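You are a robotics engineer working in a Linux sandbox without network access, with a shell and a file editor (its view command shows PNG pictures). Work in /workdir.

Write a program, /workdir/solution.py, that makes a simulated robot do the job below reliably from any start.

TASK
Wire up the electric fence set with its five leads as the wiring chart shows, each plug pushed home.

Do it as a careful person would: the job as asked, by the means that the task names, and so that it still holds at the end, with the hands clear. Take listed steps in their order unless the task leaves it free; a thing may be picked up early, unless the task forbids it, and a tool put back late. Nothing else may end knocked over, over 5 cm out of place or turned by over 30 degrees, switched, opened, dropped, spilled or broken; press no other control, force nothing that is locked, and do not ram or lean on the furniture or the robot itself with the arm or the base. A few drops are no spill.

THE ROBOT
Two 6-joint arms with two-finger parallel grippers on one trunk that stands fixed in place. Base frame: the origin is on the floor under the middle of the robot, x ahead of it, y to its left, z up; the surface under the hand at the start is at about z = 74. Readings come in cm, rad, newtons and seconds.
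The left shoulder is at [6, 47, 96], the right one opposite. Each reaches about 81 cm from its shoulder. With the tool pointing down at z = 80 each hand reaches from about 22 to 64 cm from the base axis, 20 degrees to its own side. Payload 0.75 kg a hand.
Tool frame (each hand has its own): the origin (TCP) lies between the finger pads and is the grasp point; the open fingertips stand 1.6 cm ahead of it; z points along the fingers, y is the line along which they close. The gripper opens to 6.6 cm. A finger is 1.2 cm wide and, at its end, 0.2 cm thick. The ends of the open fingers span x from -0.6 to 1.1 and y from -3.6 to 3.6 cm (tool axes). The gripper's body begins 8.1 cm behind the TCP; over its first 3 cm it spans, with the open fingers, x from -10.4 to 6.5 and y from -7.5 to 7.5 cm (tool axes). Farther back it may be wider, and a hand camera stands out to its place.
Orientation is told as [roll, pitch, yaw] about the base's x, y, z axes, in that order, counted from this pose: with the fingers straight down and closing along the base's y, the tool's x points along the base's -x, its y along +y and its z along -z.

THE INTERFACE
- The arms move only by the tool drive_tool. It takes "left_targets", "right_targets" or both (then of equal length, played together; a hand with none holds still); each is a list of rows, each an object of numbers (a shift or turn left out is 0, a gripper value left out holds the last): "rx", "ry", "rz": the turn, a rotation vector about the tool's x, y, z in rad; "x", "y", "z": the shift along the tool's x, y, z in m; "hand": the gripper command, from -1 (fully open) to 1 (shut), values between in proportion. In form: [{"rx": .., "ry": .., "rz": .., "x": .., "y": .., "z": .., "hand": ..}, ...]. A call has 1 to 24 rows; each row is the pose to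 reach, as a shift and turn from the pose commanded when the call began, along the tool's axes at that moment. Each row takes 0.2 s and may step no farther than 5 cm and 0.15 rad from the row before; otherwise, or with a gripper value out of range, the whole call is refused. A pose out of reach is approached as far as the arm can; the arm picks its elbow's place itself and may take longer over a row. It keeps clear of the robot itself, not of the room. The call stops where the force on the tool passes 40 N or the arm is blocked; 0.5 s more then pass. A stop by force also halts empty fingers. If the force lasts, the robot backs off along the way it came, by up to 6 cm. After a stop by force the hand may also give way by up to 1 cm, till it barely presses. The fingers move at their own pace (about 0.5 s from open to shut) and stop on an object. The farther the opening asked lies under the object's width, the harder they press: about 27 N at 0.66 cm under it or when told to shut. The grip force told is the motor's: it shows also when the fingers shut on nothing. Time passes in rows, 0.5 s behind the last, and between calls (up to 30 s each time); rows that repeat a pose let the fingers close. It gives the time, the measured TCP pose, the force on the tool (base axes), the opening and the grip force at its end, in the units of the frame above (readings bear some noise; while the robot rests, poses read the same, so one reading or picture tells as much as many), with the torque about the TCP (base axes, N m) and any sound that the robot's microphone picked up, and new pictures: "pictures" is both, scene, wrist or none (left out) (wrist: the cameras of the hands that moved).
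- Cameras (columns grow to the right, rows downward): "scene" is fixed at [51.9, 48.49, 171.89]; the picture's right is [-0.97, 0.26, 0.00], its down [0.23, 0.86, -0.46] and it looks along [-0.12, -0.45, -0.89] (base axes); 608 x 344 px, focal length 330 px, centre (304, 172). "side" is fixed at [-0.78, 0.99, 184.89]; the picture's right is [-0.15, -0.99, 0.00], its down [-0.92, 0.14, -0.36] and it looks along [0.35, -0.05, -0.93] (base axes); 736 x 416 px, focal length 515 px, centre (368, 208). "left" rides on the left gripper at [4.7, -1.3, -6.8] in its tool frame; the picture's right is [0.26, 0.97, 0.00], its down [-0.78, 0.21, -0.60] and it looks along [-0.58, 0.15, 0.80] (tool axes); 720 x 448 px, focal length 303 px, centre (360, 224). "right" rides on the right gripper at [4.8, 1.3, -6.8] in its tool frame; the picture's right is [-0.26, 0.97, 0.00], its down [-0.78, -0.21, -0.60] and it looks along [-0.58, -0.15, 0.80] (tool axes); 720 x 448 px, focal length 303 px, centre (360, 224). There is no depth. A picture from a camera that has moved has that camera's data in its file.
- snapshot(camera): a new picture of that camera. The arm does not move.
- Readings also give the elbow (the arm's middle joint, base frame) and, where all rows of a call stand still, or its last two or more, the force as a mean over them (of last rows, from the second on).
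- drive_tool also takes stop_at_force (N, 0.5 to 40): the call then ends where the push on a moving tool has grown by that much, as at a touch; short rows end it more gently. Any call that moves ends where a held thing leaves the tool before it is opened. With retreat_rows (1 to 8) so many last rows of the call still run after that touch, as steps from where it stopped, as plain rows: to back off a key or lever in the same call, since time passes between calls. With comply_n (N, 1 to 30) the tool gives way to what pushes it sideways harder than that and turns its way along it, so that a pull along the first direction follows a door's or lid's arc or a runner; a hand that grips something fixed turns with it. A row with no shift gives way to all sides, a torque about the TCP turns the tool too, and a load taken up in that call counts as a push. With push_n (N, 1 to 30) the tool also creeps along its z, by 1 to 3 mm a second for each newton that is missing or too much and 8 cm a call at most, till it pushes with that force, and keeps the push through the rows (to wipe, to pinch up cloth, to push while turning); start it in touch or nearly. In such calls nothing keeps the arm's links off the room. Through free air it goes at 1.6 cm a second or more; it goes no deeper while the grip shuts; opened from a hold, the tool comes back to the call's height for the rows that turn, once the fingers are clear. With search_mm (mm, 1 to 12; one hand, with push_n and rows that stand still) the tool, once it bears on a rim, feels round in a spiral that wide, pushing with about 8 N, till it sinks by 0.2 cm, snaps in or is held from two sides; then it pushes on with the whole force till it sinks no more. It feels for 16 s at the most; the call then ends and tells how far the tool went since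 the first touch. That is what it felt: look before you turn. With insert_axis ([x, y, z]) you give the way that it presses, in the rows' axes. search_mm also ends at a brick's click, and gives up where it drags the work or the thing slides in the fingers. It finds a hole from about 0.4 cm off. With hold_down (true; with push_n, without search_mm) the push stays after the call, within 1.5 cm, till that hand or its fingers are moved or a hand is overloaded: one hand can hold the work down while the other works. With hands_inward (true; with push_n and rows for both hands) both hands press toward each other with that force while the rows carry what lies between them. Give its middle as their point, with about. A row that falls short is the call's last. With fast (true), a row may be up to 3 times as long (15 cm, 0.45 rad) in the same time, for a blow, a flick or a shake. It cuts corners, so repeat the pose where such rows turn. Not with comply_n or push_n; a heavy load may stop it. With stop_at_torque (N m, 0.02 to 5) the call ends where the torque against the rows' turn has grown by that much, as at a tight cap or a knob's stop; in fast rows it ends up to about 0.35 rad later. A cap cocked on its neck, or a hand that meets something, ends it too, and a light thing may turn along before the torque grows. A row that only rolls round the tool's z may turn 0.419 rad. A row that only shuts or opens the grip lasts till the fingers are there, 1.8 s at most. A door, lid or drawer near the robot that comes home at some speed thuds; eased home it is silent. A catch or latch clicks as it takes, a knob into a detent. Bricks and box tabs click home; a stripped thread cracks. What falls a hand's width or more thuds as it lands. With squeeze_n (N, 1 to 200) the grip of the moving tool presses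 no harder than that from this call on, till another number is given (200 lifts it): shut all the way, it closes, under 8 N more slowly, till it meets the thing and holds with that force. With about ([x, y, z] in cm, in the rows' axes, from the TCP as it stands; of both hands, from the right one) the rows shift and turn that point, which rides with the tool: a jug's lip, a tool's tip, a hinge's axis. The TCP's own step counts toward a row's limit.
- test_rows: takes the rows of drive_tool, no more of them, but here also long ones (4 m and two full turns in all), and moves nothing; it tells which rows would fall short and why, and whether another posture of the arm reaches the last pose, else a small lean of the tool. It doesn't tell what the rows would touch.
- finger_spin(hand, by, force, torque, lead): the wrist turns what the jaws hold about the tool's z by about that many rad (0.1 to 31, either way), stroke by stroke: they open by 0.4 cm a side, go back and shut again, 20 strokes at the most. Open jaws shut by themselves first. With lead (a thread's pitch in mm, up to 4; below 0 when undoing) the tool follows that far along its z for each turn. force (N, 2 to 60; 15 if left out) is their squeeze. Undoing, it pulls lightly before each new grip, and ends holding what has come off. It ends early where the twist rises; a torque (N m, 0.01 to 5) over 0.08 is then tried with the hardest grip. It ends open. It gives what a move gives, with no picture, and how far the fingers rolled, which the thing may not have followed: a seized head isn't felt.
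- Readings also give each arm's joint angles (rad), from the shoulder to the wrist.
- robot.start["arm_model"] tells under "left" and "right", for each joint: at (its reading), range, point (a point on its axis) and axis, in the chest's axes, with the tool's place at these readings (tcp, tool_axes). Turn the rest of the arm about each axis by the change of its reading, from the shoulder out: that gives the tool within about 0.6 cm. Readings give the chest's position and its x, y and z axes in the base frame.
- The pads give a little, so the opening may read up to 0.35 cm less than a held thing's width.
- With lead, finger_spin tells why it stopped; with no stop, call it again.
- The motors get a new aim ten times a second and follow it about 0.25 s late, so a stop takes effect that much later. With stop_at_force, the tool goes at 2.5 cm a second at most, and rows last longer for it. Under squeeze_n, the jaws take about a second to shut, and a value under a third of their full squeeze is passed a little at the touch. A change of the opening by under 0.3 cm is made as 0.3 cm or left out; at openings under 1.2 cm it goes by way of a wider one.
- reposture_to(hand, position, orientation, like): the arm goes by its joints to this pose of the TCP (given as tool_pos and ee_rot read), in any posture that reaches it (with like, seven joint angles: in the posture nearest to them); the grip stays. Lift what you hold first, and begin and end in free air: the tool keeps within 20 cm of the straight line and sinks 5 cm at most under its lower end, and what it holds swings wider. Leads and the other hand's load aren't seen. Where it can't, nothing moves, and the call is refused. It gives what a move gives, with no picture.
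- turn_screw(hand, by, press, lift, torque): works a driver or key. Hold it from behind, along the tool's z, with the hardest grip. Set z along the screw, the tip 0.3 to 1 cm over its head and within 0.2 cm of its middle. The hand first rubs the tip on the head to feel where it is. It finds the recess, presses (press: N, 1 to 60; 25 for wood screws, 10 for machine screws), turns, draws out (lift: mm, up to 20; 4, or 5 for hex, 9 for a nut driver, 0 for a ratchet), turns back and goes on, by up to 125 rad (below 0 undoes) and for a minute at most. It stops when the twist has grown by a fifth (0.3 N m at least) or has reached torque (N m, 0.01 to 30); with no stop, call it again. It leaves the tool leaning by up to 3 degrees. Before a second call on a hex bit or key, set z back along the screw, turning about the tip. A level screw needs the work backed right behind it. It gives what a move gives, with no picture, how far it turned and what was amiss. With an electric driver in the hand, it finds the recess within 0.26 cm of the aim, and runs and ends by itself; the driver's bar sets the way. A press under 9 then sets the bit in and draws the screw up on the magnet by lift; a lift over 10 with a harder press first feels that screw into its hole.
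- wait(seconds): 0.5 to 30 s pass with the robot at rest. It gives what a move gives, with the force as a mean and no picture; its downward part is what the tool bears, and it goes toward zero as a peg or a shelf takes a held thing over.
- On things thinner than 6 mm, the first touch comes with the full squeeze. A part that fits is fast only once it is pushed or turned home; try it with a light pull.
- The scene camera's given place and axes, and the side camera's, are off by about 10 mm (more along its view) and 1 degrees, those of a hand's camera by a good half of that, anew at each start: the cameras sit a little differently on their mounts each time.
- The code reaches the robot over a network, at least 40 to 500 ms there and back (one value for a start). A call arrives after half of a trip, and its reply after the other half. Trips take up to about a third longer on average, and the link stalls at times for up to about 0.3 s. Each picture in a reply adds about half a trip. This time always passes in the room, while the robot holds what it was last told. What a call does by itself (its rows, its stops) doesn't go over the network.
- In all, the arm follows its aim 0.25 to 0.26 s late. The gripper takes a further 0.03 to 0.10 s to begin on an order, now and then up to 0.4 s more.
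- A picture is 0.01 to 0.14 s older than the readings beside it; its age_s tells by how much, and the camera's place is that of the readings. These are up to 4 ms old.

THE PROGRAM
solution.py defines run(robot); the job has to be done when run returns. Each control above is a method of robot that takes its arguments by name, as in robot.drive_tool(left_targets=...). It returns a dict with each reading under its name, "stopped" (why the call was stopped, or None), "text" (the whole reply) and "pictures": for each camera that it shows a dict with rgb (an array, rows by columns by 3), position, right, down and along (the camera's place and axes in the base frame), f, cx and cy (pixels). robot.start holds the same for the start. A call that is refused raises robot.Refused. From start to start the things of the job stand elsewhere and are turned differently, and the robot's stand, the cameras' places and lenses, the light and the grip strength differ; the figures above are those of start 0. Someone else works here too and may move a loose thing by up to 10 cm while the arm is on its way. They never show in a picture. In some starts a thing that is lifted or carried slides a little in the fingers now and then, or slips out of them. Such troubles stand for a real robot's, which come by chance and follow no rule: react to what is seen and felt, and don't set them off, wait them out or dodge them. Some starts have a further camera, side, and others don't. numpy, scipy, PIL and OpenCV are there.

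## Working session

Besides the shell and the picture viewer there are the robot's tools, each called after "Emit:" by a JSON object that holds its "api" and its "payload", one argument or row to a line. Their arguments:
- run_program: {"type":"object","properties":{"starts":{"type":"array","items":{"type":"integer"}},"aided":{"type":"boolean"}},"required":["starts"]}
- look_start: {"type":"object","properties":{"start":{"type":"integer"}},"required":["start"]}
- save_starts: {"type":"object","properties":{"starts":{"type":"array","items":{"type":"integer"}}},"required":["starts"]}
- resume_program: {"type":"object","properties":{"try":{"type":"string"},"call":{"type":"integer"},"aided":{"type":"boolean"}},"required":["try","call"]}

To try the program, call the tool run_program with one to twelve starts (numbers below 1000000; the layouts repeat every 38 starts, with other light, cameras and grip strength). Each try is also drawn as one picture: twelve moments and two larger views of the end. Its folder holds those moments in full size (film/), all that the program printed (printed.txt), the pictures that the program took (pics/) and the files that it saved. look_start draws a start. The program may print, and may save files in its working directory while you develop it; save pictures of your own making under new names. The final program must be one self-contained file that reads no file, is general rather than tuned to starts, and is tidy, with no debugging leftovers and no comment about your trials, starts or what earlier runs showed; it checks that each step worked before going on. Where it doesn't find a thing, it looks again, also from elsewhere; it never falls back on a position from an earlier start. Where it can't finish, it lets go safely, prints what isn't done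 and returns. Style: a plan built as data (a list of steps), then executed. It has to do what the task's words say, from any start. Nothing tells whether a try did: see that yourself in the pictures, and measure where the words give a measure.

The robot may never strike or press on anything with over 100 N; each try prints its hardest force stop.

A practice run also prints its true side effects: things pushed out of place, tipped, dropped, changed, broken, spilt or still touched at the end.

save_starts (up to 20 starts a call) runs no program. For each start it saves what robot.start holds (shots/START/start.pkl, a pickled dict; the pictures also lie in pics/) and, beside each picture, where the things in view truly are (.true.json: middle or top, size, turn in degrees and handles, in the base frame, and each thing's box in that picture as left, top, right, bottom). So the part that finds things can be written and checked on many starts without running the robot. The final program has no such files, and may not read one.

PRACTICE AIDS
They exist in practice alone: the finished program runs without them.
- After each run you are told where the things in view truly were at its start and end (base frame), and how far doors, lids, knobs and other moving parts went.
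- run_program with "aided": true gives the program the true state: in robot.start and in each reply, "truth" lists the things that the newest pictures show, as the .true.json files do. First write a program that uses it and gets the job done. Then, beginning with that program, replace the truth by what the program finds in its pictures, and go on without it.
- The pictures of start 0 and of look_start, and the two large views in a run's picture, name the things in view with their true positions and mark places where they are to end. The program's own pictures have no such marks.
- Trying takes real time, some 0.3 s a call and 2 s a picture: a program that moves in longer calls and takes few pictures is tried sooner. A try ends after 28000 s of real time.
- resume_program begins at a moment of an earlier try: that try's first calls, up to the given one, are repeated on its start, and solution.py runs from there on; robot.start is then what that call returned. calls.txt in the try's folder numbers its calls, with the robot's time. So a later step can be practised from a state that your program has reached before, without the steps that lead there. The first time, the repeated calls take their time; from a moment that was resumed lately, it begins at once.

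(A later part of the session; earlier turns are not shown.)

```bash
cd /workdir && wc -l src/*.py && cat src/p5.py
```

```text
  143 src/p1.py
  542 src/p2.py
  200 src/p3.py
  200 src/p4.py
  568 src/p5.py
   24 src/x_cal.py
   17 src/x_exp.py
   13 src/x_k.py
   15 src/x_push.py
   27 src/x_sing.py
    9 src/x_survey.py
    6 src/x_two.py
 1764 total
# -------------------------------------------------------------------------------------- the job


@dataclass(frozen=True)
class Lead:
    colour: str
    sockets: tuple
    cord: float  # how far the cord reaches between the boots without pulling


WIRING_CHART = [
    Lead("yellow", ("PAINEL SOL", "REGULADOR SOL"), 26.0),
    Lead("blue", ("BATERIA 12 V", "REGULADOR BAT"), 26.0),
    Lead("black", ("REGULADOR CARGA", "ELETRIFICADOR 12 V"), 19.0),
    Lead("red", ("ELETRIFICADOR CERCA", "TESTE CERCA"), 26.0),
    Lead("green", ("ELETRIFICADOR TERRA", "TESTE TERRA"), 26.0),
]
CERTAIN = 0.45  # the merit from which a sighting counts as a plug
DETOUR = 3.0    # the cost of turning a plug in the fingers before it is taken to its socket
ENTERED = 0.9   # how deep a pin slides into its hole at the least before it has to be pushed
# The looks at a socket, the second closer: how far off it may be, and the standpoints of the
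# pin's tip to try (before it, beside it, above it).
LOOKS_AT_SOCKET = [((0.4, 0.4, 0.25), ((3.5, 2.6, 1.8), (2, 2.2, 2.2), (4, -2, 2))),
                   ((0.15, 0.15, 0.15), ((1.6, 1.5, 0.9), (1.2, 2.0, 1.3), (2, -1.4, 0.9)))]
FIRM_PUSH, HARDEST_PUSH = 23, 31  # N, as the arm reads them
HOME_GAP = 0.17  # the widest gap that may seem to be left under a plug that is home


class Job:
    def __init__(self, robot):
        self.arms = {side: Arm(robot, side) for side in OUTWARD}
        self.room = Room()
        self.loose = {lead: [] for lead in WIRING_CHART}  # where the loose plugs were last seen
        self.tried = collections.Counter()  # how often an arm has set out for a socket

    def open_sockets(self, lead):
        return [name for name in lead.sockets if name not in self.room.taken]

    def anchor(self, lead):
        """Where the cord leaves the lead's seated plug, if there is one."""
        return next((Plug(self.room.sockets[name], -Z_AXIS).rear for name in lead.sockets
                     if name in self.room.taken), None)

    def chord(self, lead):
        """Points on the straight line between the lead's loose plugs."""
        plugs = self.loose[lead]
        return np.linspace(plugs[0].tip, plugs[-1].tip, 30) if plugs else np.zeros((0, 3))

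    # moving

    @staticmethod
    def check(arm, done):
        if not done:
            raise Trouble(f"the {arm.side} arm stopped: {arm.reply['stopped'] or 'out of reach'}")

    def travel(self, arm, goal, **options):
        if arm.leeway(goal) < 0:
            raise Trouble(f"the {arm.side} arm does not reach there")
        self.check(arm, arm.follow(self.room.way(arm, goal), 3.5, **options))

    def carry(self, arm, lead, held, goal):
        anchor = self.anchor(lead)
        tether = None if anchor is None else (anchor, lead.cord)
        self.check(arm, arm.follow(self.room.way(arm, goal, held, tether), 2.0))

    def park(self, side):
        arm = self.arms[side]
        goal = arm.posture([34, 50 * OUTWARD[side], 104], FINGERS_DOWN)
        if abs(goal - arm.joints).max() > 0.15:
            self.travel(arm, goal)

    def take_arm(self, side):
        """One arm works at a time, the other waits at its own end of the table."""
        self.park("left" if side == "right" else "right")
        return self.arms[side]

    def look_at(self, arm, target, distance=38, plane=None, opening=LOOK_OPENING):
        goal, cost = self.room.viewpoint(arm, target, distance, plane)
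        if cost >= BLOCKED:
            raise Trouble(f"the {arm.side} arm has no place to look from")
        self.travel(arm, goal, opening=opening, settle=1, picture=True)
        return arm.view()

    def sink(self, arm, place, axes, way):
        """Goes the last bit to a pose along a way, or till a touch. Gives the way that is left."""
        self.check(arm, arm.move(place - 0.6 * way, axes, pace=0.6))
        for _ in range(12):
            miss = place - arm.place
            left = miss @ way
            if left < 0.05 or arm.force[2] > TOUCH:
                break
            step = min(left, 0.2) * way + 0.5 * (miss - left * way)
            self.check(arm, arm.nudge(np.zeros(3), step))
        log("   sunk, miss", (arm.place - place) @ axes, "up %.2f" % ((place - arm.place) @ way), "Fz", arm.force[2])  #D
        arm.relax()
        return (place - arm.place) @ way

    # finding things

    def calibrate(self, arm, y):
        """Finds where the hand's camera sits on its mount."""
        for x in (30, 34, 27):
            wide = self.look_at(arm, np.array([x, y, TABLE]), opening=FULL_OPENING)
            arm.grip(LOOK_OPENING, 4, picture=True)
            shift, support = find_camera_mount([wide, arm.view()])
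            log("mount", arm.side, shift, "%.2f" % support)  #D
            if support > 0.45:
                arm.adopt(replace(arm.calibration, camera=arm.calibration.camera + shift))
                return
        raise Trouble(f"the {arm.side} camera does not show the fingertips")

    def survey(self):
        """Finds the board, the errors of each arm's readings, and the loose plugs."""
        sightings, views = [], []

        def look(target, distance, plane=None):
            views.append(self.look_at(arm, target, distance, plane))
            seen = identify_sockets(views[-1])
            return [(views[-1], seen)] if len(seen) >= 4 else []

        for side, y, near in (("right", -30, (6, 7)), ("left", 16, (3, 2))):
            arm = self.take_arm(side) if side == "left" else self.arms[side]
            self.calibrate(arm, y)
            views.append(arm.view())
            own = []
            for x, aside in ((40, 0), (49, 0), (58, 0), (53, 10), (45, -10), (56, -8)):
                if len(own) < 2:
                    own += look(np.array([x, y + aside, TABLE]), 38)
            if not own:
                raise Trouble(f"the {side} camera finds no sockets")
            self.room = Room(fit_board(sightings + own)[0])
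            sightings += own + look(self.room.sockets[SOCKET_NAMES[near[0]]], 17)
            sightings += look(self.room.sockets[SOCKET_NAMES[near[1]]], 24, X_AXIS)
        board, calibrations = fit_board(sightings)
        log("board", board, [(v.arm.side[0], list(s)) for v, s in sightings])  #D
        self.room = Room(board)
        for arm, calibration in calibrations.items():
            arm.adopt(calibration)
        for view in views:
            view.locate(view.arm.calibration)
        for lead in WIRING_CHART:
            self.loose[lead] = distinct(
                [plug for view in views for plug in self.plugs_in(view, lead, (0,))])[:2]
            log("loose", lead.colour, [(p.middle, round(p.merit, 2)) for p in self.loose[lead]])  #D

    def plugs_in(self, view, lead, dips, ground=TABLE):
        """The lead's loose plugs on the table before the board, or on the boxes."""
        low, high = ((33, 30), (-2.5, 30)) if ground == TABLE else ((4.5, 4), (4.5, 4))
        finder = PlugFinder(view, lead.colour, self.room.low[:2] - low, self.room.high[:2] + high,
                            ground)
        anchor = self.anchor(lead)
        return [plug for plug in finder.find(dips) if plug.merit > CERTAIN
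                and (anchor is None or 5 < norm(plug.middle - anchor) < lead.cord + 7)]

    def find_loose(self, lead):
        """Looks for the lead's loose plugs: where they should be first, then all around."""
        wanted = len(self.open_sockets(lead))
        x, y, _ = np.mean([self.room.sockets[name] for name in lead.sockets], 0)
        known = [plug.middle for plug in self.loose[lead]]
        spots = [np.mean(known, 0)] + known if wanted == len(known) == 2 else []
        spots += [np.array([x - back, y + aside, TABLE])
                  for aside in (0, 14, -14) for back in (13, 24, 6)]
        spots += [self.room.sockets[name] + [back, 0, 0]
                  for name in self.open_sockets(lead) for back in (0, 6)]
        arm, found = self.take_arm("left" if y > 0 else "right"), []
        for spot in spots:
            ground = ground_under(spot)
            if len(found) >= (wanted if ground == TABLE else 1):
                break
            distance = 38 if ground == TABLE else 27
            if self.room.viewpoint(arm, spot, distance)[1] < BLOCKED:
                view = self.look_at(arm, spot, distance)
                dips = DIPS if wanted == 1 else (0,)
                found = distinct(found + self.plugs_in(view, lead, dips, ground))
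        log("found", lead.colour, [(p.middle, p.axis, round(p.merit, 2)) for p in found], "expected", known); log_truth(arm, lead.colour)  #D
        if not found:
            raise Trouble(f"no loose {lead.colour} plug is in sight")
        self.loose[lead] = found[:wanted]
        return found[:wanted]

    def size_up(self, arm, lead, plug):
        """The plug's slant. It takes a second view, from the side."""
        for _ in range(3):
            view = self.look_at(arm, plug.middle, 22, plug.plane)
            near = [seen for seen in self.plugs_in(view, lead, DIPS, ground_under(plug.middle))
                    if norm(seen.middle - plug.middle) < 12]
            if not near:
                raise Trouble(f"the {lead.colour} plug does not show from close by")
            seen, before = near[0], plug
            planes = np.array([before.plane, seen.plane])
            axis = unit(np.linalg.solve(planes.T @ planes + 0.01 * np.eye(3), seen.axis))
            log("   size up", seen.middle, seen.axis, "->", axis, "planes %.2f" % abs(planes[0] @ planes[1]))  #D
            plug = seen
            if abs((seen.middle - before.middle) @ before.plane) < 2 and axis[2] < 0.25:
                middle = seen.raised(rise_at(np.arcsin(-axis[2])) - rise_at(seen.dip)).middle
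                start = Plug(middle + axis * BODY_LENGTH / 2, axis)
                seen = fit_plug(view, start, seen.plane, (0.4, 0.15, 0.6, 0.01, 0.005), 1).settled()
                log("   sized", seen.middle, seen.axis, "%.2f" % seen.merit); log_truth(arm, lead.colour)  #D
                return seen
        raise Trouble(f"two views of the {lead.colour} plug disagree")

    @staticmethod
    def refind(arm, lead, plug, within):
        """The plug as the camera shows it from just above."""
        middle = plug.middle[:2]
        finder = PlugFinder(arm.view(), lead.colour, middle - within, middle + within, plug.floor)
        starts = [seen.raised(plug.middle[2] - seen.middle[2]).dipped(plug.dip)
                  for seen in finder.find((max(plug.dip, 0),))[:1]]
        fits = [finder.fit(start, (0.4, 0.3, 0.3, 0.1, 0.02), 0.7) for start in starts + [plug]]
        seen = max(fits, key=lambda fit: fit.merit * (1 + 0.1 * fit.axis @ plug.axis)).settled()
        log("   refind", seen.middle, seen.axis, "moved", seen.middle - plug.middle, "%.2f" % seen.merit, len(starts))  #D
        if seen.merit < 0.3:
            raise Trouble(f"the {lead.colour} plug is no longer where it lay")
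        return seen

    @staticmethod
    def see_held(arm, held, above=0.0):
        """The held plug in the tool's frame, as the camera shows what is above a height."""
        view, place, axes = arm.view(), arm.place, arm.axes
        guess = Plug(place + axes @ held.front, axes @ held.axis)
        across = np.cross(axes[:, 1], guess.axis)
        seen = fit_plug(view, guess, across, (0.3, 0.3, 0.05, 0.15, 0.02), 2, above)
        if held.merit:
            unmoved = fit_plug(view, guess, across, (0.05, 0.05, 0.03, 0.02, 0.02), 0, above)
            log("     wide %.2f unmoved %.2f" % (seen.merit, unmoved.merit), (seen.tip - unmoved.tip) @ axes)  #D
            seen = unmoved if unmoved.merit > 0.9 * seen.merit else seen
        held = Plug((seen.front - place) @ axes, seen.axis @ axes, seen.merit)
        log("   held", held.front, "back %.2f depth %.2f angle %.1f skew %.1f" % (b := grip_back(held), held.at(-b)[2], np.degrees(np.arctan2(held.axis[0], held.axis[2])), np.degrees(held.axis[1])), "tip", held.tip, "%.2f" % held.merit)  #D
        return held

    # choosing

    def choose_grasp(self, arm, plug, socket):
        """The best grasp, be it one for plugging in or one after which the plug is levelled."""
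        direct, detour = self.room.grasp(arm, plug, socket), self.room.grasp(arm, plug)
        detour.cost += DETOUR + self.room.insertions(arm, USUAL_HOLD, socket)[1].min()
        return min(direct, detour, key=lambda grasp: grasp.cost)

    def choose_plug(self, lead, plugs):
        """Which arm takes which of the loose plugs to which socket."""
        options = []
        for side, plug, name in itertools.product(self.arms, plugs, self.open_sockets(lead)):
            socket = self.room.sockets[name]
            cost = self.choose_grasp(self.arms[side], plug, socket).cost
            cost += 2 * self.tried[side, name]
            on_the_left = plug.middle[1] >= max(other.middle[1] for other in plugs)
            if len(plugs) == 2 and on_the_left != (name == lead.sockets[0]):
                cost += 5  # the cord would cross itself
            options.append((cost + 0.05 * norm(plug.middle - socket), side, plug, name))
        cost, side, plug, name = min(options, key=lambda option: option[0])
        if cost >= BLOCKED:
            raise Trouble(f"no arm gets at a {lead.colour} plug")
        self.tried[side, name] += 1
        return side, plug, name

    def choose_spot(self, arm, lead, socket, avoid=()):
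        """A free place on the table for levelling the held plug on its way to the socket."""
        room, anchor = self.room, self.anchor(lead)
        cords = [self.chord(other) for other in WIRING_CHART if other != lead]
        others = np.vstack([np.zeros(3), *cords, *avoid])
        shifts = grid(np.arange(socket[0] - 25, socket[0] - 7.5, 1.5),
                      arm.place[1] + np.arange(-15, 16, 3), (0,))
        options = []
        for turn in np.radians(range(0, 360, 20)):
            plug = Plug((TABLE + BODY_RADIUS) * Z_AXIS, heading(turn))
            low, high = (arm.posture(place + shifts, axes)
                         for place, axes in (LEVELLING.pose(plug), LEVELLING.hover(plug)))
            costs = np.maximum(room.posture_cost(arm, low), room.posture_cost(arm, high))
            costs += BLOCKED * (wrist_turn(low, high) > 1.5) + room.onward_cost(arm, low, socket)
            costs += 0.3 * wrist_turn(high, arm.joints) + 0.08 * norm((shifts - arm.place)[:, :2])
            points = shifts[:, None] + np.linspace(plug.at(-6), plug.tip, 5)
            costs += 1.5 * np.maximum(0, 2.5 - norm(points[:, :, None] - others).min((1, 2)))
            costs += 5 * np.maximum(0, 1.5 - room.distance(points + 0.1 * Z_AXIS, skip_table=True))
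            if anchor is not None:
                reach = shifts + plug.rear - anchor
                costs += 1 - unit(reach) @ plug.axis
                costs += 3 * np.maximum(0, norm(reach) - lead.cord + 3)
            options.append((costs.min(), Plug(plug.front + shifts[costs.argmin()], plug.axis)))
        cost, spot = min(options, key=lambda option: option[0])
        if cost >= BLOCKED:
            raise Trouble(f"no room to set the {lead.colour} plug down")
        log("spot", spot.front, spot.axis, "cost %.1f" % cost)  #D
        return spot

    # handling a plug

    def approach(self, arm, lead, plug, socket):
        """Hovers over a plug till it has been seen from where its best grasp begins."""
        for _ in range(4):
            grasp = self.choose_grasp(arm, plug, socket)
            log("grasp", np.degrees([grasp.angle, grasp.roll]), "cost %.1f" % grasp.cost)  #D
            if grasp.cost >= BLOCKED:
                raise Trouble(f"the {lead.colour} plug lies out of the gripper's way")
            goal = arm.posture(*grasp.hover(plug))
            self.travel(arm, goal, opening=PICK_OPENING, settle=1, picture=True)
            before, plug = plug, self.refind(arm, lead, plug, 6)
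            if norm(plug.middle - before.middle) < 2 and plug.axis @ before.axis > 0.98:
                return plug, grasp
        raise Trouble(f"the views of the {lead.colour} plug disagree")

    def lift(self, arm, held):
        self.check(arm, arm.move(arm.place + 3.5 * Z_AXIS, within=1.0, pace=1.0))
        return self.see_held(arm, held)

    def pick(self, arm, lead, plug, grasp):
        """Lines the fingers up with a plug and takes it. Gives it in the tool's frame."""
        for _ in range(3):
            place, axes = grasp.pose(plug)
            self.check(arm, arm.move(place - 1.8 * grasp.down(plug), axes, pace=1.5, settle=1,
                                     picture=True))
            before, plug = plug, self.refind(arm, lead, plug, 2)
            if plug.axis @ before.axis < 0.85:
                raise Trouble(f"the {lead.colour} plug has turned away")
            place, axes = grasp.pose(plug)
            off = norm(np.cross(place - arm.place, grasp.down(plug)))
            if off < 0.6 and axes[:, 1] @ arm.axes[:, 1] > 0.99:
                break
        down = grasp.down(plug)
        if self.sink(arm, place + 0.15 * down, axes, down) > 0.5:  # a finger is on something
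            self.check(arm, arm.move(arm.place - 0.5 * down, pace=0.6))
            arm.grip(SNUG_OPENING)
            self.sink(arm, place + 0.15 * down, axes, down)
        arm.grip(0, 4)
        if not arm.holds_plug:
            arm.grip(PICK_OPENING)
            raise Trouble(f"the fingers did not close on the {lead.colour} plug alone")
        return self.lift(arm, grasp.held(plug))

    def set_down(self, arm, lead, held, spot):
        """Draws the held plug onto the table till it lies flat; it turns in the eased fingers."""
        place, axes = LEVELLING.pose(spot)
        self.carry(arm, lead, held, arm.posture(place + 3 * Z_AXIS - 2.5 * spot.axis, axes))
        arm.grip(0, 2, squeeze_n=7)
        self.check(arm, arm.move(place + 1.0 * Z_AXIS, axes, pace=0.7))
        self.sink(arm, place - 0.4 * Z_AXIS, axes, -Z_AXIS)

    def level(self, arm, lead, held, socket):
        """Brings the held plug to a good hold for plugging in."""
        used = []
        while not good_hold(held, slack=len(used) / 4):
            if len(used) == 2:
                raise Trouble(f"the {lead.colour} plug does not sit well in the fingers")
            spot = self.choose_spot(arm, lead, socket, used)
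            used.append(spot.front)
            self.set_down(arm, lead, held, spot)
            if not good_hold(self.see_held(arm, LEVELLING.held(spot))):
                arm.grip(SNUG_OPENING)
                self.sink(arm, arm.place - 0.8 * Z_AXIS, arm.axes, -Z_AXIS)
            arm.grip(0, 4, squeeze_n=200)
            held = self.lift(arm, LEVELLING.held(spot))
        return held

    def stand_upright(self, arm, lead, held, socket):
        """Stands the held plug upright and brings it in front of the socket."""
        goals, costs = self.room.insertions(arm, held, socket)
        costs = costs + 0.25 * wrist_turn(goals, arm.joints)
        if costs.min() >= BLOCKED:
            raise Trouble("the plug cannot be held upright over its socket")
        self.carry(arm, lead, held, goals[costs.argmin()])

    def bring_tip(self, arm, held, place, **options):
        axes = upright_axes(arm, held)
        self.check(arm, arm.move(place - axes @ held.tip, axes, pace=1.0, **options))

    def see_both(self, arm, held, hole, spread):
        """The held plug and the socket's hole in one picture; None for a hole that is unclear."""
        held = self.see_held(arm, held)
        if not good_hold(held, slack=1.5):
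            raise Trouble("the plug has shifted in the fingers")
        found, merit = find_ring(arm.view(faint=3.0), hole, spread)
        log("   ring", found, "moved", found - hole, "%.2f" % merit)  #D
        return held, found if merit > 0.42 and norm((found - hole) / spread) < 4.5 else None

    def find_hole(self, arm, held, socket):
        """Comes up to the socket in two looks. Gives the held plug and the hole."""
        ahead = unit(arm.axes[:, 2] * [1, 1, 0])
        aside = np.cross(ahead, Z_AXIS) * OUTWARD[arm.side]
        hole = socket
        for spread, standpoints in LOOKS_AT_SOCKET:
            for back, beside, up in standpoints:
                self.bring_tip(arm, held, hole - back * ahead + beside * aside + up * Z_AXIS,
                               settle=1, picture=True)
                held, seen = self.see_both(arm, held, hole, spread)
                if seen is not None:
                    hole = seen
                    break
            else:
                raise Trouble("the socket does not show")
        return held, hole

    def lower(self, arm, held, hole):
        """Lowers the pin's tip on the hole, keeping it lined up, till it is in or held back."""
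        held_back = 0.0
        for _ in range(20):
            miss = hole - arm.locate(held.tip)
            depth, off = miss[2], norm(miss[:2])
            log("   miss", miss * 10, "held back %.2f" % held_back)  #D
            if depth > 0.25 or held_back > 0.4:
                break
            drop = 0.15 if off < 0.12 or not -0.35 < depth < 0.05 else 0.0
            height = arm.place[2]
            self.check(arm, arm.nudge(held.tip, 0.7 * miss * [1, 1, 0] - drop * Z_AXIS))
            if depth > -0.1:
                held_back = max(0, held_back + 0.8 * drop - (height - arm.place[2]))

    def enter(self, arm, held, hole):
        """Lines the pin up with the hole and slides it in. Gives the held plug and the hole."""
        def depth():
            return (hole - arm.locate(held.tip))[2]

        for _ in range(7):
            self.bring_tip(arm, held, hole + 0.6 * Z_AXIS, settle=1, picture=True)
            held, seen = self.see_both(arm, held, hole, (0.1, 0.1, 0.1))
            hole = hole if seen is None else seen
            off = norm((hole - arm.locate(held.tip))[:2])
            if off > 0.5 or arm.axes[2] @ held.axis > -np.cos(0.08):
                continue
            self.lower(arm, held, hole - 0.05 * unit(arm.axes[:, 2] * [1, 1, 0]))
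            log("   entry depth %.2f" % depth())  #D
            if depth() > 0.1:
                arm.push_down(held.middle, hole, upright_axes(arm, held),
                              lambda: arm.force[2] > TOUCH or depth() > ENTERED + 0.4)
                log("   light push depth %.2f" % depth())  #D
                arm.relax()
            if depth() < ENTERED and arm.holds_plug:
                arm.feel_down()
                log("   felt depth %.2f" % depth())  #D
            if not arm.holds_plug:
                return held, hole
            if depth() > ENTERED:
                held = self.see_held(arm, held, hole[2] + 0.2)
                if depth() > ENTERED - 0.2:
                    return held, hole
            arm.view()  #D
            self.check(arm, arm.move(arm.place + (depth() + 1) * Z_AXIS, within=0.6, pace=0.6))
            held = replace(held, merit=0)
        raise Trouble("the pin does not find the hole")

    def push_home(self, arm, held, hole, snaps):
        """Pushes the entered plug: till the count of snaps has grown and it bears firmly."""
        def enough():
            lowest = min(arm.locate(tip)[2] for tip in FINGERTIPS * [1, 0, 1])
            limit = FIRM_PUSH if arm.snaps > snaps else HARDEST_PUSH
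            return arm.force[2] > limit or norm(arm.force) > 35 or lowest < hole[2] + 0.12

        arm.push_down(held.middle, hole, upright_axes(arm, held), enough)
        log("   pushed", "front over hole", (arm.locate(held.front) - hole) * 10, "snap", arm.snaps > snaps, "fingers %.2f" % (min(arm.locate(tip)[2] for tip in FINGERTIPS * [1, 0, 1]) - hole[2]), "Fz", arm.force[2])  #D
        arm.relax()

    def let_go(self, arm):
        self.check(arm, arm.grip(2.6))
        self.check(arm, arm.move(arm.place - 1.5 * arm.axes[:, 2] + 0.6 * Z_AXIS, within=0.7,
                                 pace=0.7))

    def regrip(self, arm, front):
        """Takes hold of a plug that stands in its socket anew, a little higher up."""
        axes = upright_axes(arm, USUAL_HOLD)
        place = front + 0.3 * Z_AXIS - axes @ USUAL_HOLD.front
        self.check(arm, arm.move(place, axes, within=0.2, pace=0.5))
        arm.grip(0, 4)
        log("   regrip")  #D
        if not arm.holds_plug:
            raise Trouble("the plug does not stand in its socket")
        return Plug(USUAL_HOLD.at(0.3), USUAL_HOLD.axis)

    def seat(self, arm, held, hole, snaps):
        """Pushes the entered plug and lets go, till it is seen to stay home."""
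        for _ in range(5):
            if arm.holds_plug:
                self.push_home(arm, held, hole, snaps)
            self.let_go(arm)
            gap, support = seating_gap(arm.view(), hole)
            log("   gap %.2f support %.2f snap %d" % (gap, support, arm.snaps > snaps), "hole", hole); log_truth(arm, " ")  #D
            if gap < HOME_GAP and support > (0.3 if arm.snaps > snaps else 0.55):
                return
            held = self.regrip(arm, hole + gap * Z_AXIS)
        raise Trouble("the plug does not stay home")

    def put_down(self, arm, lead, socket):
        """Lays the held plug on the table: flat if there is a way to, otherwise as it is held."""
        arm.move(arm.place + 3.5 * Z_AXIS, within=1.0, pace=1.0)
        try:
            self.set_down(arm, lead, USUAL_HOLD, self.choose_spot(arm, lead, socket))
        except Trouble:
            log("   no flat set down:", sys.exc_info()[1])  #D
            arm.move(np.r_[min(arm.place[0], socket[0] - 12), arm.place[1:]], pace=1.5)
            arm.move(np.r_[arm.place[:2], TABLE + 2], pace=1.0, stop_at_force=8)

    def recover(self, arm, lead, socket):
        """Puts down what the hand holds, and draws back."""
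        arm.relax()
        if arm.holds_plug:
            self.put_down(arm, lead, socket)
        arm.grip(PICK_OPENING, squeeze_n=200)
        if arm.place[2] < 90:
            arm.move(arm.place + 2 * Z_AXIS - 3 * arm.axes[:, 2], within=1.5, pace=1.5)

    # the steps

    def plug_in(self, lead):
        """One try at getting one more plug of the lead home."""
        side, plug, name = self.choose_plug(lead, self.find_loose(lead))
        arm, socket = self.take_arm(side), self.room.sockets[name]
        log("plug in", lead.colour, name, side, plug.middle)  #D
        try:
            plug, grasp = self.approach(arm, lead, self.size_up(arm, lead, plug), socket)
            held = self.level(arm, lead, self.pick(arm, lead, plug, grasp), socket)
            self.stand_upright(arm, lead, held, socket)
            held, hole = self.find_hole(arm, held, socket)
            snaps = arm.snaps
            self.seat(arm, *self.enter(arm, held, hole), snaps)
        except Trouble:
            self.recover(arm, lead, socket)
            raise
        self.room.taken.add(name)
        self.loose[lead] = []
        print(f"The {lead.colour} plug in {name} is home.")
        arm.move(arm.place - 5 * arm.axes[:, 2], pace=1.5)

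    def plan(self):
        """The steps after the survey. The leads nearest to the board come first, but leads that
        lie across each other keep the chart's order."""
        def nearness(lead):
            return np.mean([plug.front[0] for plug in self.loose[lead]] or [0])

        def across(one, other):
            return (norm(self.chord(one)[:, None] - self.chord(other)) < 2.5).any()

        waiting, steps = list(WIRING_CHART), []
        while waiting:
            lead = max((lead for k, lead in enumerate(waiting)
                        if not any(across(lead, other) for other in waiting[:k])), key=nearness)
            waiting.remove(lead)
            steps += [Step(f"plug in the {lead.colour} lead's {end} end", self.plug_in, (lead,))
                      for end in ("first", "second")]
        return steps


@dataclass
class Step:
    title: str
    action: callable
    arguments: tuple = ()

    def attempt(self, tries=3):
        for _ in range(tries):
            try:
                self.action(*self.arguments)
                return True
            except Trouble as trouble:
                print(f"Could not {self.title}: {trouble}.")
        return False


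def execute(plan, rounds=3):
    """Carries out the steps; one that keeps failing waits till the others are done."""
    for _ in range(rounds):
        plan = [step for step in plan if not step.attempt()]
    for step in plan:
        print("NOT DONE:", step.title)
    return not plan


def run(robot):
    job = Job(robot)
    if execute([Step("find the board and the leads", job.survey)]):
        execute(job.plan())
    execute([Step(f"draw the {side} hand clear", job.park, (side,)) for side in OUTWARD])
```

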